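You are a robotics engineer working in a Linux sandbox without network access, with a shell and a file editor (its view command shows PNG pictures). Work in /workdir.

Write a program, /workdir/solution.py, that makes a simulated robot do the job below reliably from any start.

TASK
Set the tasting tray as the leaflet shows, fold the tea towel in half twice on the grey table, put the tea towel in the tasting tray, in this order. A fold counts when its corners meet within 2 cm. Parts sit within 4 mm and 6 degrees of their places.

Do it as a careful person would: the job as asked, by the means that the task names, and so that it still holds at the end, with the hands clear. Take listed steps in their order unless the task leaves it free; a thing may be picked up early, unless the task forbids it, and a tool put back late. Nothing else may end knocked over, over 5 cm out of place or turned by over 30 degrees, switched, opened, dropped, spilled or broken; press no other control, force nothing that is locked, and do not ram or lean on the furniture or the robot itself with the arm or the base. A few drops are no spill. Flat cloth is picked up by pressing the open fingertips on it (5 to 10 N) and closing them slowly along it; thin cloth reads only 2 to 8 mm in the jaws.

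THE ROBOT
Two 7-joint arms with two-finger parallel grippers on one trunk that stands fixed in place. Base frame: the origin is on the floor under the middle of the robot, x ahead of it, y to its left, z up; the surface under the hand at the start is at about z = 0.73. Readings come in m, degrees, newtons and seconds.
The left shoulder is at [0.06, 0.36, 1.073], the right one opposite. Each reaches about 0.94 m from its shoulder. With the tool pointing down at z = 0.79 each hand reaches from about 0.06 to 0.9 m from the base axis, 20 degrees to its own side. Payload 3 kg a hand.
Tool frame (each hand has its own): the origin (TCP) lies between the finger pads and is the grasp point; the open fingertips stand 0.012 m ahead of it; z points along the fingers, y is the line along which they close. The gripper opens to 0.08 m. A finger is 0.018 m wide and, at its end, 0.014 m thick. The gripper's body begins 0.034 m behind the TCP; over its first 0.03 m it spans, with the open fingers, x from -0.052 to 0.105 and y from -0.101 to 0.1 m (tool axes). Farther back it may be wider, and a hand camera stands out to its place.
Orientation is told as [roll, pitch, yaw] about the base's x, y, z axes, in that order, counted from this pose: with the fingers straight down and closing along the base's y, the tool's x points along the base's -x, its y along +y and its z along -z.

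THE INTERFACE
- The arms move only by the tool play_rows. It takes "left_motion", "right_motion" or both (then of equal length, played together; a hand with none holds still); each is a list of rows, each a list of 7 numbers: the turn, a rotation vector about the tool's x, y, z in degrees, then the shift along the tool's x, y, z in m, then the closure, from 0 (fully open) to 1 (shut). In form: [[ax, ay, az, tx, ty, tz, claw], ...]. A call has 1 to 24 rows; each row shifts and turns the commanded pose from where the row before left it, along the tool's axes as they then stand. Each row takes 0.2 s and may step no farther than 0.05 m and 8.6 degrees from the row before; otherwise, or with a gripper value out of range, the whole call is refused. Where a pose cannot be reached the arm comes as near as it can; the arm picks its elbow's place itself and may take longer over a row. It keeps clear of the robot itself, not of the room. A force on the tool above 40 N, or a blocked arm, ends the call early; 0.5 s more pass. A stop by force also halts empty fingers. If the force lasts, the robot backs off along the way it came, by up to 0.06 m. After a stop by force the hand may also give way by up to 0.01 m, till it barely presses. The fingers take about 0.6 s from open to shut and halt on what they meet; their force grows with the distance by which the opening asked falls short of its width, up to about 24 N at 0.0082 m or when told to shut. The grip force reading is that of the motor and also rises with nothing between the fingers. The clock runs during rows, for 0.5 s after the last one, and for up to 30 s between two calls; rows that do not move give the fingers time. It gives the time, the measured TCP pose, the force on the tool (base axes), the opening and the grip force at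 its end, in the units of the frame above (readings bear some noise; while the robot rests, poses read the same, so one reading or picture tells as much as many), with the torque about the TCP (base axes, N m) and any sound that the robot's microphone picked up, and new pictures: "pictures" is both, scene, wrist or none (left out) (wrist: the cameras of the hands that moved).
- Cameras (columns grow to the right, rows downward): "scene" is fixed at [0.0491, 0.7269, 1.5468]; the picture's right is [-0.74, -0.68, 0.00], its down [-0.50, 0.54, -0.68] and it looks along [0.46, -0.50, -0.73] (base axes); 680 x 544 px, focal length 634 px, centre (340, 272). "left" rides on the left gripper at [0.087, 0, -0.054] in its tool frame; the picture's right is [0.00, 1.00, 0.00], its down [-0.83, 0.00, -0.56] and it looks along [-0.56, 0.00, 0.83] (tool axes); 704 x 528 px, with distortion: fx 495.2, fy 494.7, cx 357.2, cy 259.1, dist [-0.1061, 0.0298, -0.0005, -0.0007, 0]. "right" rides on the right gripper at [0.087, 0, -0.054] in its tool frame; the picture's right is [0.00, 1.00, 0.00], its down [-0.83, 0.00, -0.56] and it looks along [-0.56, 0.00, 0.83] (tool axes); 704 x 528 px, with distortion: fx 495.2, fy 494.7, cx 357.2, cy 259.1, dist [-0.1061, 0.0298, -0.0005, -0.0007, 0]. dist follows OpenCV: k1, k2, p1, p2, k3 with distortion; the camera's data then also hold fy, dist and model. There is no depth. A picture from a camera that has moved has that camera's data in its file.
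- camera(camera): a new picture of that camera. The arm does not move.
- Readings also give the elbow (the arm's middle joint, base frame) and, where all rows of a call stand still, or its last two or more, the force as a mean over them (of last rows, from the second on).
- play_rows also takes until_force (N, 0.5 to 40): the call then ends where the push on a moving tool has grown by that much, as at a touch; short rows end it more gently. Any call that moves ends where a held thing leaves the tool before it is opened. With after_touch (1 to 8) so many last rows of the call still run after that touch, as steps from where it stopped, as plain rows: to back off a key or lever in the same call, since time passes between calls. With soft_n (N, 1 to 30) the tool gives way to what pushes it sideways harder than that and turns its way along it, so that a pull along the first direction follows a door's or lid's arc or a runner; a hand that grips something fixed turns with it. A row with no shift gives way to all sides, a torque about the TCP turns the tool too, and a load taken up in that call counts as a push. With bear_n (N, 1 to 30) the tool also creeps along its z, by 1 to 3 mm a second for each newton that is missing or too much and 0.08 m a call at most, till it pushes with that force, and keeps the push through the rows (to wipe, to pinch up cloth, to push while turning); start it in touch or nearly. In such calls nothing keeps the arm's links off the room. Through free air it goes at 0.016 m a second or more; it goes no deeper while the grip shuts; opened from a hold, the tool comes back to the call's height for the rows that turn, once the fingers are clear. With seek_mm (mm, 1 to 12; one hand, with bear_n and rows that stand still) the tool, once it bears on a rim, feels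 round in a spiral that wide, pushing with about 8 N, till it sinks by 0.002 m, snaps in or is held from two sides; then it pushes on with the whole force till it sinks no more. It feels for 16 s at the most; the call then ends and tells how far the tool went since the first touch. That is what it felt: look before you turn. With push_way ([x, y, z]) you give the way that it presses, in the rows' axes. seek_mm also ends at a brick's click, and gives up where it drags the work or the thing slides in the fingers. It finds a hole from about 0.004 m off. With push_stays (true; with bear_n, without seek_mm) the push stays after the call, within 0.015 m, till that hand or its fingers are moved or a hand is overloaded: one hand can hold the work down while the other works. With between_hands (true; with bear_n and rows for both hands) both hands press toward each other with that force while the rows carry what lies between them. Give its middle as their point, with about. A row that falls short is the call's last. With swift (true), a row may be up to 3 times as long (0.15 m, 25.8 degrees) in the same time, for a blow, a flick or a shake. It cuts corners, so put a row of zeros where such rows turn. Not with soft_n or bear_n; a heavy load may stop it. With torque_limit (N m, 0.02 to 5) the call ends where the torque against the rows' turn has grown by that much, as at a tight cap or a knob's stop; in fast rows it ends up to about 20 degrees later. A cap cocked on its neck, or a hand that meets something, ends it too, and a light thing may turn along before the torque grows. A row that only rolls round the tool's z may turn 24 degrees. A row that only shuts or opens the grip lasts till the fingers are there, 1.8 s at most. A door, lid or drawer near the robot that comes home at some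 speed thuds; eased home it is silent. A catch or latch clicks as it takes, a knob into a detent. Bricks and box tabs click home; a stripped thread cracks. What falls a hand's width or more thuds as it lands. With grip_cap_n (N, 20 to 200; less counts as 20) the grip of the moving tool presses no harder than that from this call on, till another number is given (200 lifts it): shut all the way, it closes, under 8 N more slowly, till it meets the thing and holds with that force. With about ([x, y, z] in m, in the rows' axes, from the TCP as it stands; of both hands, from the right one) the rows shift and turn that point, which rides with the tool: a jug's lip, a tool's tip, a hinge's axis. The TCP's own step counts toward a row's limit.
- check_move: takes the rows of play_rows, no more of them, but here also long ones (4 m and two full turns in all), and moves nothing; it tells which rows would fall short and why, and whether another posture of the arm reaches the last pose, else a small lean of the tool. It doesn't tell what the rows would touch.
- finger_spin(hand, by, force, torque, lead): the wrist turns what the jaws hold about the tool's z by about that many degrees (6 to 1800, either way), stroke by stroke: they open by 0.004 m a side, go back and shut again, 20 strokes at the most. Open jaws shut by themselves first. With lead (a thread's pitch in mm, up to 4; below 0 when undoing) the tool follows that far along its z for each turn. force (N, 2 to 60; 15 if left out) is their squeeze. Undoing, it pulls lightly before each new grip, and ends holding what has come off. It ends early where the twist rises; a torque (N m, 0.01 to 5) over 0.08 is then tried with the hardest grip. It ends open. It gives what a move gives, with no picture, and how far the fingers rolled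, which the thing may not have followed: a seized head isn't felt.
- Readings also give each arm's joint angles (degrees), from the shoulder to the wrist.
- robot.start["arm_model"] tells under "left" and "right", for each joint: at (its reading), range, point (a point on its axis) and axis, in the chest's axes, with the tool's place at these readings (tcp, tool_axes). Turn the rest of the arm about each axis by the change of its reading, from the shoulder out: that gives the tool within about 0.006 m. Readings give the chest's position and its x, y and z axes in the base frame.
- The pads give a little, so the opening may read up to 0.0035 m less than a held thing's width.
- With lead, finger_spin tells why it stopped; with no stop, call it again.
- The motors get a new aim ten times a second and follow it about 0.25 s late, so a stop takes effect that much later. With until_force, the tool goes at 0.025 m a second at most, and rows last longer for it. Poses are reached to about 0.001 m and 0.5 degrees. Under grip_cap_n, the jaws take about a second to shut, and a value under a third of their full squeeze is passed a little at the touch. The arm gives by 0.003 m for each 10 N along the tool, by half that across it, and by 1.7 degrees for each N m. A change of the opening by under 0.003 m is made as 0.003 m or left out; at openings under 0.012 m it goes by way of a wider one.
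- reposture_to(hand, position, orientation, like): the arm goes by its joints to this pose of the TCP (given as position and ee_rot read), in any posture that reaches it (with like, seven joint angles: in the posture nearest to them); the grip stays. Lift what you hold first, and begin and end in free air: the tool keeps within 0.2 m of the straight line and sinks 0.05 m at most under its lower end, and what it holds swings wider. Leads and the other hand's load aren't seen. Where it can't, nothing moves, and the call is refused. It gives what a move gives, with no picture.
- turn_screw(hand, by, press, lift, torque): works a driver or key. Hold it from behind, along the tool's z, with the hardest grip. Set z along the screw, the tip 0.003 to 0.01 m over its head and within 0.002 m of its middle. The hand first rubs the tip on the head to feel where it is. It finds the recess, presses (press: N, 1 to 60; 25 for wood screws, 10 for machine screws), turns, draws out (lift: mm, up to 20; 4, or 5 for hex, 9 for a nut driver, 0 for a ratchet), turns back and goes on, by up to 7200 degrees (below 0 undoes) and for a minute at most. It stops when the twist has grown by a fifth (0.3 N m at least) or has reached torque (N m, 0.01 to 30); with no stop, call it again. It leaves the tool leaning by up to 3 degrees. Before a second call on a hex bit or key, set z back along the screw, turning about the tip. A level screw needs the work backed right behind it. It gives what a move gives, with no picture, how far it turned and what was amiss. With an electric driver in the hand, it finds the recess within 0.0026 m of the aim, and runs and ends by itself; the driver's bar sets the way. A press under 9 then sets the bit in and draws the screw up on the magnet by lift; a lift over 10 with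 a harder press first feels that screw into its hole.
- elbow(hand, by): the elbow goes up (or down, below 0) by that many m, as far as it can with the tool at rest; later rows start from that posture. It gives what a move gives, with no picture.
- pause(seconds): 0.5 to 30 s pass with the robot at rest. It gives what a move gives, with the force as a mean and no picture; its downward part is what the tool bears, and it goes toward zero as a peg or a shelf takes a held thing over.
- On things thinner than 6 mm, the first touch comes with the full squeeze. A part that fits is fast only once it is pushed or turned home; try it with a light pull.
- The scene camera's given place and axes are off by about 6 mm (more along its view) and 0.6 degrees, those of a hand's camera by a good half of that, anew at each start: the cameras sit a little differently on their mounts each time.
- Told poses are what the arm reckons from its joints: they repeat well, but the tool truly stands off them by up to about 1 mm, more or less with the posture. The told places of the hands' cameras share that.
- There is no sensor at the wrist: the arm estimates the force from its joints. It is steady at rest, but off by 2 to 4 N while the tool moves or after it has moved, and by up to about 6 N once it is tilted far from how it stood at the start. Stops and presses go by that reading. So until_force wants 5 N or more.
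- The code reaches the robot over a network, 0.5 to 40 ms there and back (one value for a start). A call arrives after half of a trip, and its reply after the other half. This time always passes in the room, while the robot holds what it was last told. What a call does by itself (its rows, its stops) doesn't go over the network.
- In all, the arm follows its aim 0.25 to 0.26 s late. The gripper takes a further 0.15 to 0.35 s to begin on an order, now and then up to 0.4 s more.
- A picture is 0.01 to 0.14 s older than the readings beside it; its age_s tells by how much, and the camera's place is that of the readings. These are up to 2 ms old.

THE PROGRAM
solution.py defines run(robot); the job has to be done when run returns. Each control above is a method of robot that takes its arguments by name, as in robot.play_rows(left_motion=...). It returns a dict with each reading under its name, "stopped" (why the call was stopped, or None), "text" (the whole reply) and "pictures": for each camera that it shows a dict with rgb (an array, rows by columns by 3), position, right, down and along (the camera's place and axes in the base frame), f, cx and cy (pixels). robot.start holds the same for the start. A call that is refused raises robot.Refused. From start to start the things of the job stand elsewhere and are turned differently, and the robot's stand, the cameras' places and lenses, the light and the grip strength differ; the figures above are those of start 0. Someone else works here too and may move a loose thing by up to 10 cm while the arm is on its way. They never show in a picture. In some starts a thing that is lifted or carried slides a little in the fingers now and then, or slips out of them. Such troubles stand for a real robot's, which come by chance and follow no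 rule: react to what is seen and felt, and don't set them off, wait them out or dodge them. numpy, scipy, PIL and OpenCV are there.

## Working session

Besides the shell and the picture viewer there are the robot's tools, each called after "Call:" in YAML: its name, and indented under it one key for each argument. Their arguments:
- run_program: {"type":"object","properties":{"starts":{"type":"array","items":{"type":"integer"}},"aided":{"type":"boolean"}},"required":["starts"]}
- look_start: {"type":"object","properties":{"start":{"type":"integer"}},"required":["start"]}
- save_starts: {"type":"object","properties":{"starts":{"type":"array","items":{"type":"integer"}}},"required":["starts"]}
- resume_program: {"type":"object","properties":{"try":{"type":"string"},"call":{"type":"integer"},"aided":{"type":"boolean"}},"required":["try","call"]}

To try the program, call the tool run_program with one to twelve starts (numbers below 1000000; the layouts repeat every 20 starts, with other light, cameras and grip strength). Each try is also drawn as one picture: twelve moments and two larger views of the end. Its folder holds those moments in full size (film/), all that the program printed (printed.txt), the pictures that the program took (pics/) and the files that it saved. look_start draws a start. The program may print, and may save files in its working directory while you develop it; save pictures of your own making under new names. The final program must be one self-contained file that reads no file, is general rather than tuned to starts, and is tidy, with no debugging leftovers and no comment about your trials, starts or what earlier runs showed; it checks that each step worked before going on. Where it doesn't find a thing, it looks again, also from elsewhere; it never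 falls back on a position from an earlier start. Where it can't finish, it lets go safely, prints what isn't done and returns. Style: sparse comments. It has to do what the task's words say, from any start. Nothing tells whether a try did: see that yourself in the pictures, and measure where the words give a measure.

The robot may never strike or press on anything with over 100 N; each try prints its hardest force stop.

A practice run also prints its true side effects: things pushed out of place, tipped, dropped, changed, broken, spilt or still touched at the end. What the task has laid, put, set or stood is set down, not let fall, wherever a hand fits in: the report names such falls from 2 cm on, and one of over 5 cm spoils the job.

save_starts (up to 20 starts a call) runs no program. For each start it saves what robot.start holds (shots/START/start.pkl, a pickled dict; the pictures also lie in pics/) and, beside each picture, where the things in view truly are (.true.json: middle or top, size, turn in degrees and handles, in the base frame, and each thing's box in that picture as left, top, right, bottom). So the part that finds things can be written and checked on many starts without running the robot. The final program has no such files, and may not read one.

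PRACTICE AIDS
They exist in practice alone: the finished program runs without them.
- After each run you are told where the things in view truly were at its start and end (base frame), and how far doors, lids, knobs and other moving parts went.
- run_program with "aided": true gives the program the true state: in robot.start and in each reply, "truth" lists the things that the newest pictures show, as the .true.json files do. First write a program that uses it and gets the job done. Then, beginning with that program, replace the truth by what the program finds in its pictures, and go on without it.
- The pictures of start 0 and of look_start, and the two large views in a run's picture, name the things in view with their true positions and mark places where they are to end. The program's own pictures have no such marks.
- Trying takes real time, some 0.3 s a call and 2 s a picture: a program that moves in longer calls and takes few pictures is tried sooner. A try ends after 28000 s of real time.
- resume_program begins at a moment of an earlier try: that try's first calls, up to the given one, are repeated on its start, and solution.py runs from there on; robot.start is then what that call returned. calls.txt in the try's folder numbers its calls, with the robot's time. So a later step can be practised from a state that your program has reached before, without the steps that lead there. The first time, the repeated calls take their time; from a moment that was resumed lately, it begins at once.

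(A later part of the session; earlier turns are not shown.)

Call:
resume_program:
  try: "053_start3"
  call: 340
  aided: true

```text
start 3: the program ran to its end; ended at 567 s after 27 calls; force stops 0; side effects: none; picture: runs/060_start3/film.png
truly, at the start (base frame, m): tasting cup middle [0.478, -0.13, 0.763], turned -100.0 degrees; infuser basket middle [0.587, -0.091, 0.757], turned 41.0 degrees; cup lid middle [0.709, 0.056, 0.743], turned 77.0 degrees; sand timer middle [0.71, -0.126, 0.772], turned -134.0 degrees; leaf caddy middle [0.485, -0.044, 0.753], turned -141.0 degrees; caddy lid middle [0.51, 0.06, 0.742], turned -75.0 degrees; tea towel middle [0.586, 0.281, 0.752], its own corners [[0.465, 0.27, 0.732], [0.576, 0.24, 0.731], [0.716, 0.368, 0.732], [0.685, 0.277, 0.766]], 19% lying open; grey table top [0.68, 0.015, 0.73], turned -90.0 degrees; tasting tray top [0.643, -0.315, 0.736], turned -90.0 degrees; tasting tray middle [0.595, -0.315, 0.744], turned -90.0 degrees; tasting tray leaflet middle [0.868, 0.018, 0.863], turned -90.0 degrees
truly, at the end (base frame, m): tasting cup middle [0.458, -0.248, 0.769], turned -121.0 degrees; infuser basket middle [0.458, -0.247, 0.787], turned 41.0 degrees; cup lid middle [0.458, -0.246, 0.821], turned 96.0 degrees; sand timer middle [0.458, -0.323, 0.778], turned -55.0 degrees; leaf caddy middle [0.458, -0.388, 0.759], turned 169.0 degrees; caddy lid middle [0.458, -0.388, 0.787], turned -6.0 degrees; tea towel middle [0.511, 0.066, 0.734], its own corners [[0.418, -0.035, 0.738], [0.411, -0.028, 0.731], [0.412, 0.002, 0.733], [0.425, 0.003, 0.731]], 28% lying open; grey table top [0.68, 0.015, 0.73], turned -90.0 degrees; tasting tray top [0.643, -0.315, 0.736], turned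 -90.0 degrees; tasting tray leaflet middle [0.868, 0.018, 0.863], turned -90.0 degrees; tasting tray middle [0.595, -0.315, 0.744], turned -90.0 degrees
```

```bash
cd /workdir; ./show 060_start3 2; python3 -c "
import cv2,numpy as np; cv2.imwrite('view/a.png',np.vstack([cv2.imread('view/b.png'),cv2.imread('view/a.png')]))"
```

```text
14 held [[399,306,12],[396,299,1],[397,-69,1],[403,-61,18]] [437,115,27] w3.6
18 hung [[317,-30,84],[359,-4,81],[334,-1,66],[354,18,80]]
23 laid [[418,-35,8],[411,-28,1],[412,2,3],[425,3,1]] [592,50,25] w3.6
27 free [[418,-35,8],[411,-28,1],[412,2,3],[425,3,1]] [623,50,114] w29.7
  27  548 #11 W 0.0066 [ 1.1 -1.7 12.4]
```

View /workdir/view/a.png

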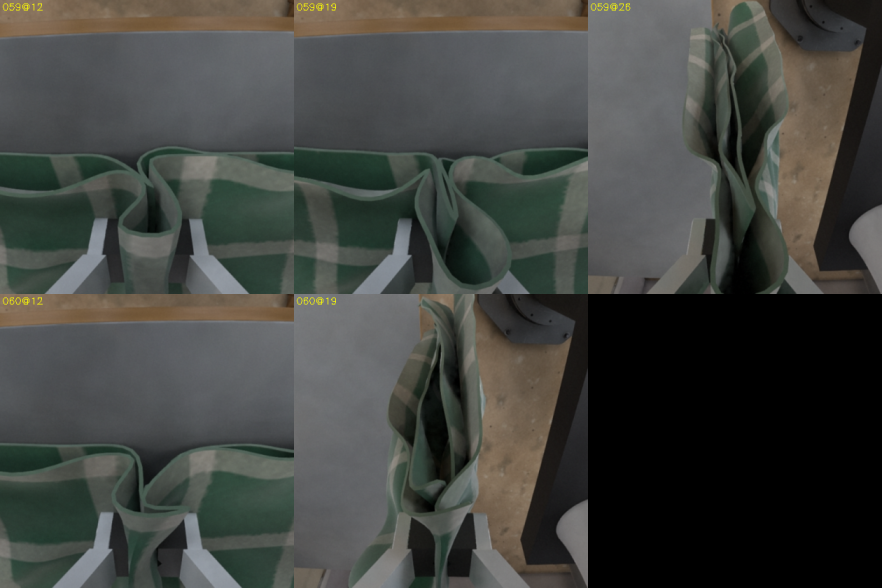

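```bash
cd /workdir && ls && wc -l src/*.py dev/*.py
```

```text
__pycache__
bak
dev
mk
pics
rs
runs
rx
shots
show
solution.py
src
start0
view
    75 src/00_head.py
   147 src/10_view.py
   261 src/20_parts.py
   277 src/30_arms.py
   360 src/40_tray.py
   142 src/50_cloth.py
   416 src/60_towel.py
    53 dev/core.py
     7 dev/crop.py
     9 dev/dat.py
    54 dev/dbg.py
    17 dev/e1.py
    24 dev/e2.py
    26 dev/e3.py
    38 dev/e4.py
    42 dev/e5.py
    10 dev/e6.py
     6 dev/ed.py
    29 dev/k1.py
    29 dev/k2.py
  1678 dev/lib.py
    35 dev/load.py
     1 dev/m.py
    27 dev/mkstates.py
    14 dev/mont.py
    14 dev/pics.py
    15 dev/r1.py
    23 dev/r2.py
    19 dev/states.py
    17 dev/t1.py
    22 dev/t2.py
    22 dev/t3.py
    27 dev/t4.py
    19 dev/t5.py
    38 dev/t6.py
    15 dev/top.py
    35 dev/vis0.py
    11 dev/x1.py
     7 dev/x2.py
    26 dev/xa.py
    54 dev/xc.py
    43 dev/xm.py
    31 dev/xn.py
    18 dev/xo.py
    21 dev/zoom.py
  4254 total
```

```bash
cd /workdir && cat src/60_towel.py
```

```text
# ---------------------------------------------------------------- folding the towel

FACING = {"left": -90.0, "right": 90.0}
OUTWARD = {"left": np.array([0.0, 1.0]), "right": np.array([0.0, -1.0])}


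def sides(corners):
    """Lengths of the left, far, right and near side."""
    return np.linalg.norm(np.roll(corners, -1, 0) - corners, axis=1)


class TowelFolder:
    def __init__(self, bench):
        self.bench, self.arms = bench, bench.arms
        self.folds = 0
        self.spreads = 0
        self.strokes = 0
        self.tips_tried = 0
        self.place = bench.tray.spot(0.13, 0.5)
        self.home = min((np.array([self.near + x + SHORT / 2, self.right + y + LONG / 2])
                         for x in np.arange(0.03, 0.11, 0.015) for y in np.arange(0.1, 0.25, 0.035)), key=self.effort)

    # The free part of the table: from its near edge to the leaflet, and leftwards from the tray.
    @property
    def near(self):
        edge = self.bench.near_edge
        return edge[0] + edge[1] * (self.right + 0.3) if edge else self.bench.tray.row[0] - 0.09

    @property
    def far(self):
        feet = [self.bench.leaflet_x(self.right + y) for y in (0.05, 0.45)] if self.bench.leaflet else []
        return min(feet + [self.near + 0.42])

    @property
    def right(self):
        return max(self.bench.tray.spot(ahead, 0.105)[1] for ahead in (-0.04, 0.32))

    @property
    def lane(self):
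        return float(np.clip(0.52, self.near + 0.15, self.far - 0.17))

    def posture(self, hand, point, yaw, level=False):
        """(cost, axes) with the least lean that the arm needs here; level keeps both fingertips equally high."""
        body = hand_points(0.05)
        body = body[body[:, 2] < -0.03]
        best = (np.inf, None)
        for lean in range(0, 41 if level else 76, 5):
            if lean / 40 > best[0]:
                break
            for bearing in ((90, -90) if level else range(0, 360, 30)) if lean else (0,):
                axes = Rotation.from_rotvec(np.radians(lean) * np.r_[way(yaw + bearing), 0]).as_matrix() @ tool(yaw)
                effort = strain(hand, point, axes)
                cost = lean / (15 if level else 40) + effort ** 2 + 10 * max(0.0, effort - 0.7)
                if cost < best[0]:
                    points = body @ axes.T + point
                    cost += 10 * ramp(min(self.bench.room(points), points[:, 2].min() - TABLE), 0.01, -0.01)
                    best = min(best, (cost, axes), key=lambda b: b[0])
        return best

    def effort(self, middle):
        """How hard the arms find it to fold the towel with its middle here."""
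        spots = [("left", -0.13, 0.205, -90), ("right", -0.13, -0.205, 90), ("left", 0.125, -0.18, 0), ("right", -0.125, -0.18, 0)]
        return 0.1 * middle[1] + sum(self.posture(hand, at(middle + [x, y], 0.013), yaw, True)[0] ** 2 for hand, x, y, yaw in spots)

    def yaw(self, hand):
        return heading(self.arms.axes(hand)[:, 1]) - 90

    def holding(self, hand):
        return self.arms.opening[hand] == 0 and 0.0008 < self.arms.width(hand) < 0.025

    def lead(self, paths, yaws, step=0.03, splay=0.0):
        """Carry the towel along straight legs; splay rolls the wrists apart."""
        poses = {hand: [] for hand in paths}
        last = {hand: self.arms.point(hand) for hand in paths}
        for goals in zip(*paths.values()):
            count = int(max(np.linalg.norm(goal - last[hand]) for hand, goal in zip(paths, goals)) / 0.2) + 1
            for hand, goal in zip(paths, goals):
                points = np.linspace(last[hand], goal, count + 1)[1:]
                poses[hand] += [(p, tool(yaws[hand], 0, -splay * OUTWARD[hand][1]) if splay else self.posture(hand, p, yaws[hand])[1])
                                for p in points]
                last[hand] = goal
        self.carry(poses, step)

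    def carry(self, poses, step):
        stopped = self.arms.follow(poses, step, swift=step > 0.05)
        if stopped or not all(map(self.holding, poses)):
            raise Trouble(f"the towel was not carried through ({stopped})")
        if any(np.linalg.norm(self.arms.point(hand) - path[-1][0]) > 0.02 for hand, path in poses.items()):
            raise Trouble("a hand fell short with the towel")

    def press(self, hand, depth):
        """Feel down for the cloth and press on it."""
        arms = self.arms
        free = np.array(arms.now[hand + "_torque"])
        if not arms.move(hand, at(arms.point(hand), 0.004), step=0.004, until_force=8):
            raise Trouble("the fingers did not reach the towel")
        arms.shift([hand], -depth * UP)
        note("   press", hand, round((arms.point(hand)[2] - TABLE) * 1e3, 1), arms.force(hand), arms.now[hand + "_ee_rot"], free, arms.now[hand + "_torque"])

    def pinch(self, grips, opening=0.05, pile=0.012, depth=0.0022, still=(0.0, 0.0)):
        """Pinch up the cloth with each hand at its (xy, yaw); pile is how high it may lie there."""
        arms = self.arms
        for hand, (xy, yaw) in grips.items():
            arms.opening[hand] = opening
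            axes = self.posture(hand, at(xy, 0.013), yaw, True)[1]
            self.bench.travel(hand, at(xy, pile + 0.05), axes, step=0.048)
            arms.move(hand, at(xy, pile + 0.018), axes, 0.02)
        for hand in grips:
            self.press(hand, depth)
        for _ in range(3):
            rows = int(max(map(arms.width, grips)) / 0.005) + 1 if np.any(still) else 3
            if not arms.grip(list(grips), 0.0, rows, np.r_[still, 0]):
                break
            note("  halted", [arms.width(h) for h in grips])
        arms.grip(list(grips), 0.0)
        arms.shift(list(grips), 0.02 * UP, 0.005)
        note("  pinched", [arms.width(h) for h in grips])
        if not all(map(self.holding, grips)):
            raise Trouble("the towel is not in the fingers")

    def unpinch(self, hands, opening, still, depth=0.0022):
        """Press on the cloth and open, which draws the pinched ridge flat again."""
        arms = self.arms
        for hand in hands:
            self.press(hand, depth)
        rec(self, "pressed")
        for _ in range(3):
            if not arms.grip(hands, opening, int((opening - min(map(arms.width, hands))) / 0.005) + 1, np.r_[still, 0]):
                break
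            note("  halted", [arms.width(h) for h in hands])
        arms.grip(hands, opening)
        rec(self, "opened")
        arms.shift(hands, 0.07 * UP, 0.015)

    def pinch_tip(self, hand, tip):
        self.tips_tried += 1
        xy = tip.point + 0.02 * tip.inward
        turns = (0, 180) if tip.angle < 65 and self.tips_tried % 5 else (45, 135, -45, -135)
        yaw = min((wrap(heading(tip.inward) + turn) for turn in turns),
                  key=lambda y: self.posture(hand, at(xy, 0.013), y, True)[0] + abs(y - FACING[hand] / 2) / 200)
        note("  tip", hand, (tip.point * 1e3).round(), round(tip.angle), round(yaw))
        self.pinch({hand: (xy, yaw)}, pile=0.035)

    def let_go(self, hands, onward=None):
        """Open; with onward, the fingers first stroke that way, which unrolls the held edge."""
        arms = self.arms
        onward = onward if np.any(onward) else None
        arms.grip(hands, 0.04 if onward is None else 0.02)
        if onward is not None:
            arms.shift(hands, np.r_[0.04 * onward, 0.002], 0.01)
        arms.follow({h: [(p, self.posture(h, p, self.yaw(h))[1])]
                     for h in hands for p in [arms.point(h) + 0.07 * UP]}, 0.02)

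    def cloth_at(self, hand, xy, distance, yaw=0.0):
        view = self.bench.look_at(hand, at(xy + 0.11 * distance * way(yaw)), distance, yaw)
        return Cloth(view, Grid.around(xy, 0.42, 0.001), self.bench.tray)

    def look(self):
        """The whole towel, with both hands clear of it."""
        bench = self.bench
        elsewhere = [bench.tray.spot(*spot) for spot in ((0.13, 0.5), (0.18, 0.05), (0.2, 0.75), (0.0, 0.3), (0.35, 0.3))]
        for xy in [self.place] + elsewhere:
            for distance in (0.42 if self.folds == 2 else 0.52, 0.56, 0.62):
                hand, other = HANDS if xy[1] > self.right + 0.03 else HANDS[::-1]
                if dist(self.arms.point(other), PARK[other]) > 0.02:
                    bench.park(other)
                cloth = self.cloth_at(hand, xy, distance)
                if cloth.area < 0.004:
                    break
                self.place = xy = cloth.middle
                if cloth.whole or distance > 0.6:
                    return cloth
        raise Trouble("the towel was not found")

    def fetch(self, cloth):
        """Bring the towel over from the tray's side."""
        self.pinch({"right": (cloth.deepest(), 90.0)}, 0.04, 0.06)
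        above = at((self.lane, self.right + 0.3), 0.45)
        self.lead({"right": [at(self.arms.point("right"), 0.45), above, at(above, 0.07)]}, FACING)
        self.let_go(["right"])
        self.place = above[:2]

    def trail(self):
        """Let the towel hang from the left hand and draw it out along the table; the tip of its tail is a corner."""
        start = np.array([self.lane, self.right + 0.07])
        end = start + [0, 0.66]
        self.lead({"left": [at(self.arms.point("left"), 0.3), at(start + [0, 0.15], 0.58), at(start, 0.58)]}, FACING, 0.045)
        self.arms.wait(1.0)
        rec(self, "hang")
        arc = ((0.16, 0.52), (0.36, 0.43), (0.5, 0.31), (0.6, 0.17), (0.66, 0.04))
        self.lead({"left": [at(start + [0, run], height) for run, height in arc]}, FACING, V["trail"])
        self.place = start + [0, 0.42]
        for along in (0.2, 0.36):
            cloth = self.cloth_at("right", start + [0, along], 0.48, 20)
            tail = cloth.farthest(end)
            note("  tail", (tail.point * 1e3).round(), round(dist(tail.point, end), 3), spy(self))
            if cloth.area > 0.004 and tail.point[1] < start[1] + along + 0.12:
                return tail
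        raise Trouble("the towel's tail was not seen")

    def draw(self, span, most):
        """Hang the towel between the hands, pull it straight and lay it down, drawing it towards the robot."""
        arms = self.arms
        self.lead({h: [arms.point(h) + 0.08 * UP] for h in HANDS}, {h: self.yaw(h) for h in HANDS})
        self.lead({h: [at(np.array([self.lane, self.home[1]]) + span / 2 * OUTWARD[h], 0.36)] for h in HANDS}, FACING, 0.04)
        arms.shift(["left"], np.array([0, most - span, 0]), 0.005, until_force=7)
        span, self.strokes = dist(arms.point("left"), arms.point("right")), 0
        note("  span", round(span, 3), [arms.width(h) for h in HANDS], V["lay"])
        span -= 0.006 + 0.3 * max(0.0, span - LONG)
        middle = max(self.home[1], self.right + 0.115 + span / 2)

        def legs(*places):
            return {h: [at(np.array([x, middle]) + span / 2 * OUTWARD[h], z) for x, z in places] for h in HANDS}

        self.lead(legs((self.far - 0.02, 0.35), (self.far - 0.02, 0.335)), FACING)
        rec(self, "drawn")
        end = max(self.far - 0.37, self.near + 0.045)
        self.lead(legs((self.far - 0.12, 0.26), (end + 0.03, 0.04), (end, 0.02)), FACING, V["lay"])
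        self.let_go(list(HANDS), np.array([-1.0, 0.0]) * V["sweep"])
        self.place = np.array([self.near + 0.17, middle])

    def open_out(self, cloth):
        """Take two opposite corners and lay the towel down as two triangles."""
        if self.posture("left", at(cloth.deepest(), 0.013), -90, True)[0] > 4:
            return self.fetch(cloth)
        if self.folds:
            self.pinch({"left": (cloth.deepest(), -45.0)}, 0.035, 0.04)
        else:
            self.pinch_tip("left", cloth.farthest(cloth.middle + [0.03, 0]))
        self.folds = self.spreads = 0
        for tries_left in (2, 1, 0):
            tail = self.trail()
            length = dist(tail.point, self.arms.point("left"))
            if length > (0.42 if tries_left else 0.33):
                self.pinch_tip("right", tail)
                return self.draw(min(length - 0.04, 0.46), 0.505)
            self.bench.park("right")
            self.let_go(["left"])
            if tries_left:
                self.pinch_tip("left", tail)

    def spread(self, edge):
        """Take the ends of a long edge and lay the towel flat."""
        self.spreads += 1
        right, left = sorted(edge, key=lambda tip: tip.point[1])
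        self.pinch({"left": (left.point + 0.021 * left.inward, heading(right.point - left.point)),
                    "right": (right.point + 0.021 * right.inward, heading(left.point - right.point))}, pile=0.025)
        self.draw(min(dist(left.point, right.point), LONG) - 0.05, LONG - 0.012)

    def stroke(self, start, end, depth):
        """Draw the shut fingers over the cloth. Just clear of it they smooth it; pressing, they slide it."""
        arms = self.arms
        hand = "left" if start[1] > 0.05 else "right"
        yaw = min((wrap(heading(end - start) + turn) for turn in (90, -90)),
                  key=lambda y: sum(self.posture(hand, at(xy, 0.014), y)[0] for xy in (start, end)) + abs(y - FACING[hand] / 2) / 200)
        axes = max((self.posture(hand, at(xy, 0.014), yaw) for xy in (start, end)), key=lambda p: p[0])[1]
        if hand == "right":
            self.bench.park("left")
        arms.opening[hand] = 0.0
        self.bench.travel(hand, at(start, 0.055), axes, step=0.048)
        arms.move(hand, at(start, 0.028), axes, 0.02)
        self.press(hand, depth)
        arms.shift([hand], np.r_[end - start, 0], 0.006)
        arms.shift([hand], 0.06 * UP, 0.02)

    def fold(self, ends, yaws, length, outward, goal, splay=0.0):
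        """Take an edge near its ends, let the other edge land at goal, lay half the towel behind it and come back over it."""
        arms, hands = self.arms, list(ends)
        flap, opening, inset = V["flap"], V["open"], V["inset"]
        middle = np.mean(list(ends.values()), axis=0)
        side = {h: np.sign((ends[h] - middle) @ normal(outward)) for h in hands}
        first = normal(unit(middle - ends[hands[0]])) * side[hands[0]]
        self.pinch({h: (ends[h] - (flap + opening / 2) * first - inset * side[h] * normal(first), yaws[h] + wrap(heading(first) - heading(outward)))
                    for h in hands}, opening, depth=V["depth"], still=-first)
        self.folds += 1
        self.place = goal - length / 4 * outward
        rec(self, "held")
        held, span = flap + opening, dist(*(arms.point(h) for h in hands)) / 2 + V["taut"]
        hang, half = length - held + 0.012, length / 2 - held + 0.012

        def legs(*places):
            return {h: [at(goal + run * outward + span * side[h] * normal(outward), z) for run, z in places] for h in hands}

        self.lead({h: [at(arms.point(h), 0.12)] for h in hands}, yaws, splay=splay)
        self.lead(legs((0.0, hang + 0.03), (0.05, hang + 0.03), (0.05, hang + 0.015)), yaws, splay=splay)
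        rec(self, "hung")
        self.lead(legs((-0.05, hang - 0.05), (-length / 2 - 0.01, half)), yaws, V["land"], splay)
        rec(self, "landed")
        self.lead(legs((-held - 0.3 * half, 0.7 * half + 0.005)), yaws, 0.02)
        rec(self, "sight")
        seen = {}
        for hand in hands:
            guess = goal + (span + inset) * side[hand] * normal(outward)
            cloth = Cloth(arms.look(hand), Grid.around(guess, 0.15, 0.001), self.bench.tray)
            rough = cloth.outline[((cloth.outline - guess) @ (outward + side[hand] * normal(outward))).argmax()]
            seen[hand] = cloth.corner(rough, -outward, -side[hand] * normal(outward))
            rec(self, "seen", False, hand=hand, guess=guess, seen=seen[hand])
            if seen[hand] is None or dist(seen[hand], guess) > 0.08:
                note("NOT SEEN", hand); seen[hand] = guess
        middle = np.mean(list(seen.values()), axis=0)
        last = normal(unit(middle - seen[hands[0]])) * side[hands[0]]
        poses = {}
        for hand in hands:
            xy = middle - held * last + span * side[hand] * normal(last)
            axes = self.posture(hand, at(xy, 0.013), yaws[hand] + wrap(heading(last) - heading(outward)), True)[1]
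            poses[hand] = [(at(xy + V["over"] * last, 0.04), axes), (at(xy, 0.022), axes)]
        self.carry(poses, 0.012)
        rec(self, "over")
        self.unpinch(hands, opening + 0.003, -last, V["depth"])

    def fold_across(self, corners):
        """The short edges come together."""
        rec(self, "flat", False, corners=corners, V=V)
        self.fold({"left": corners[2], "right": corners[3]}, {"left": 0.0, "right": 0.0}, LONG, np.array([0.0, -1.0]),
                  np.array([self.home[0], 0.06]), 20.0)

    def fold_along(self, corners):
        """The near and the far edge come together."""
        self.fold({"left": corners[0], "right": corners[3]}, FACING, SHORT, np.array([-1.0, 0.0]),
                  np.array([np.clip(0.42, self.near + 0.07, self.far - 0.25), corners[:, 1].mean()]))

    def put_in_tray(self, corners):
        """Carry it by its open end, where the fingers keep the corners together, and lay it in lengthwise."""
        arms, tray = self.arms, self.bench.tray
        inward = unit(corners[0] + corners[1] - corners[2] - corners[3])
        xy = corners[2] + V["at3"] * normal(inward) + (V["open3"] / 2 - 0.009) * inward
        self.bench.park("left")
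        self.pinch({"right": (xy, heading(inward) - 90)}, V["open3"], 0.025, 0.003, inward)
        rec(self, "held")
        self.lead({"right": [at(xy + 0.17 * inward, height) for height in (0.2, 0.29)]}, {"right": heading(inward) - 90}, 0.02)
        self.place = tray.spot(0.18, 0)
        self.lead({"right": [at(tray.spot(ahead, 0.07 - V["at3"]), height) for ahead, height in ((0.14, 0.29), (0.085, 0.21), (0.262, 0.034))]},
                  {"right": tray.yaw + 90}, 0.018)
        rec(self, "laid")
        if V["rel3"] == "P":
            self.press("right", 0.002)
            arms.grip(["right"], 0.06, 4)
        else:
            self.press("right", -0.004)
            arms.grip(["right"], 0.05, 3)
            rec(self, "opened")
            arms.shift(["right"], np.r_[0.015 * way(tray.yaw), 0], 0.006)
        arms.shift(["right"], 0.06 * UP, 0.02)

    def begin_folding(self, cloth, corners):
        """The flat towel is folded once it lies in easy reach with its corners down."""
        middle = corners.mean(0)
        curls = [np.linalg.norm(cloth.outline - corner, axis=1).min() for corner in corners]
        k = int(np.argmax(curls))
        note("  flat", np.round(curls, 3), ((middle - self.home) * 1e3).round(), round(self.effort(middle), 2), round(self.effort(self.home), 2))
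        if corners[:, 0].min() < self.near + 0.005 or self.effort(middle) > 1.3 * self.effort(self.home) + 1:
            grasp = middle + 0.11 * unit(self.home - middle)
            self.stroke(grasp, grasp + self.home - middle, 0.0005)
            self.place = self.home
        elif curls[k] > 0.012 and self.strokes < 3:
            inward = unit(unit(corners[k - 1] - corners[k]) + unit(corners[k - 3] - corners[k]))
            self.stroke(corners[k] + 0.06 * inward, corners[k] - 0.015 * inward, -0.002)
        else:
            self.fold_across(corners)
        self.strokes += 1

    def is_rectangle(self, cloth, corners, width, length, slack, ragged):
        turn = heading(corners[0] + corners[1] - corners[2] - corners[3]) - 90
        return (cloth.whole and abs(turn) < 20 and cloth.raggedness(corners) < ragged
                and np.abs(sides(corners) - [width, length] * 2).max() < slack)

    def step(self):
        """Look, and do what the towel's shape calls for; returns whether it lies folded in the tray."""
        cloth = self.look()
        corners = cloth.corners()
        note("LOOK", self.folds, "area %.4f" % cloth.area, cloth.whole, (sides(corners) * 1e3).round(), "rag %.0f" % (cloth.raggedness(corners) * 1e3), spy(self, False), (corners * 1e3).round().astype(int).tolist())
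        rec(self, "look", False, corners=corners, folds=self.folds, area=cloth.area, rag=cloth.raggedness(corners))
        if self.folds == 2 and self.bench.tray.gap(cloth.middle) < -0.05:
            return True
        if self.folds == 2 and V["carry"] and self.is_rectangle(cloth, corners, SHORT / 2, LONG / 2, 0.05, 0.04):
            self.put_in_tray(corners)
        elif self.folds == 1 and self.is_rectangle(cloth, corners, SHORT, LONG / 2, 0.04, 0.04):
            self.fold_along(corners)
        elif self.is_rectangle(cloth, corners, SHORT, LONG, 0.022, 0.026) and self.strokes < 7:
            self.folds = 0
            self.begin_folding(cloth, corners)
        elif not self.folds and self.spreads < 3 and cloth.long_edge():
            self.spread(cloth.long_edge())
        else:
            self.open_out(cloth)
        return False

    def recover(self):
        """Lower what is held onto the table and get the hands clear."""
        arms = self.arms
        held = [hand for hand in HANDS if self.holding(hand)]
        for hand in held:
            xy = arms.point(hand)[:2]
            if len(held) == 1 and arms.point(hand)[2] > TABLE + 0.1:
                xy = np.array([self.lane, np.clip(xy[1], self.right + 0.2, self.right + 0.55)])
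                arms.move(hand, np.r_[xy, arms.point(hand)[2]], self.posture(hand, np.r_[xy, arms.point(hand)[2]], FACING[hand])[1])
            self.place = xy
        if held:
            arms.follow({h: [(p, self.posture(h, p, self.yaw(h))[1])] for h in held
                         for p in [at(arms.point(h), min(arms.point(h)[2] - TABLE, 0.06))]}, 0.03)
        low = [hand for hand in HANDS if arms.point(hand)[2] < TABLE + 0.1]
        if low:
            self.let_go(low)
        for hand in HANDS:
            arms.untangle(hand)

    def run(self):
        for _ in range(40):
            try:
                if self.step():
                    return
            except Trouble as trouble:
                note("TROUBLE", trouble)
                self.recover()
        raise Trouble("the towel could not be folded")
```

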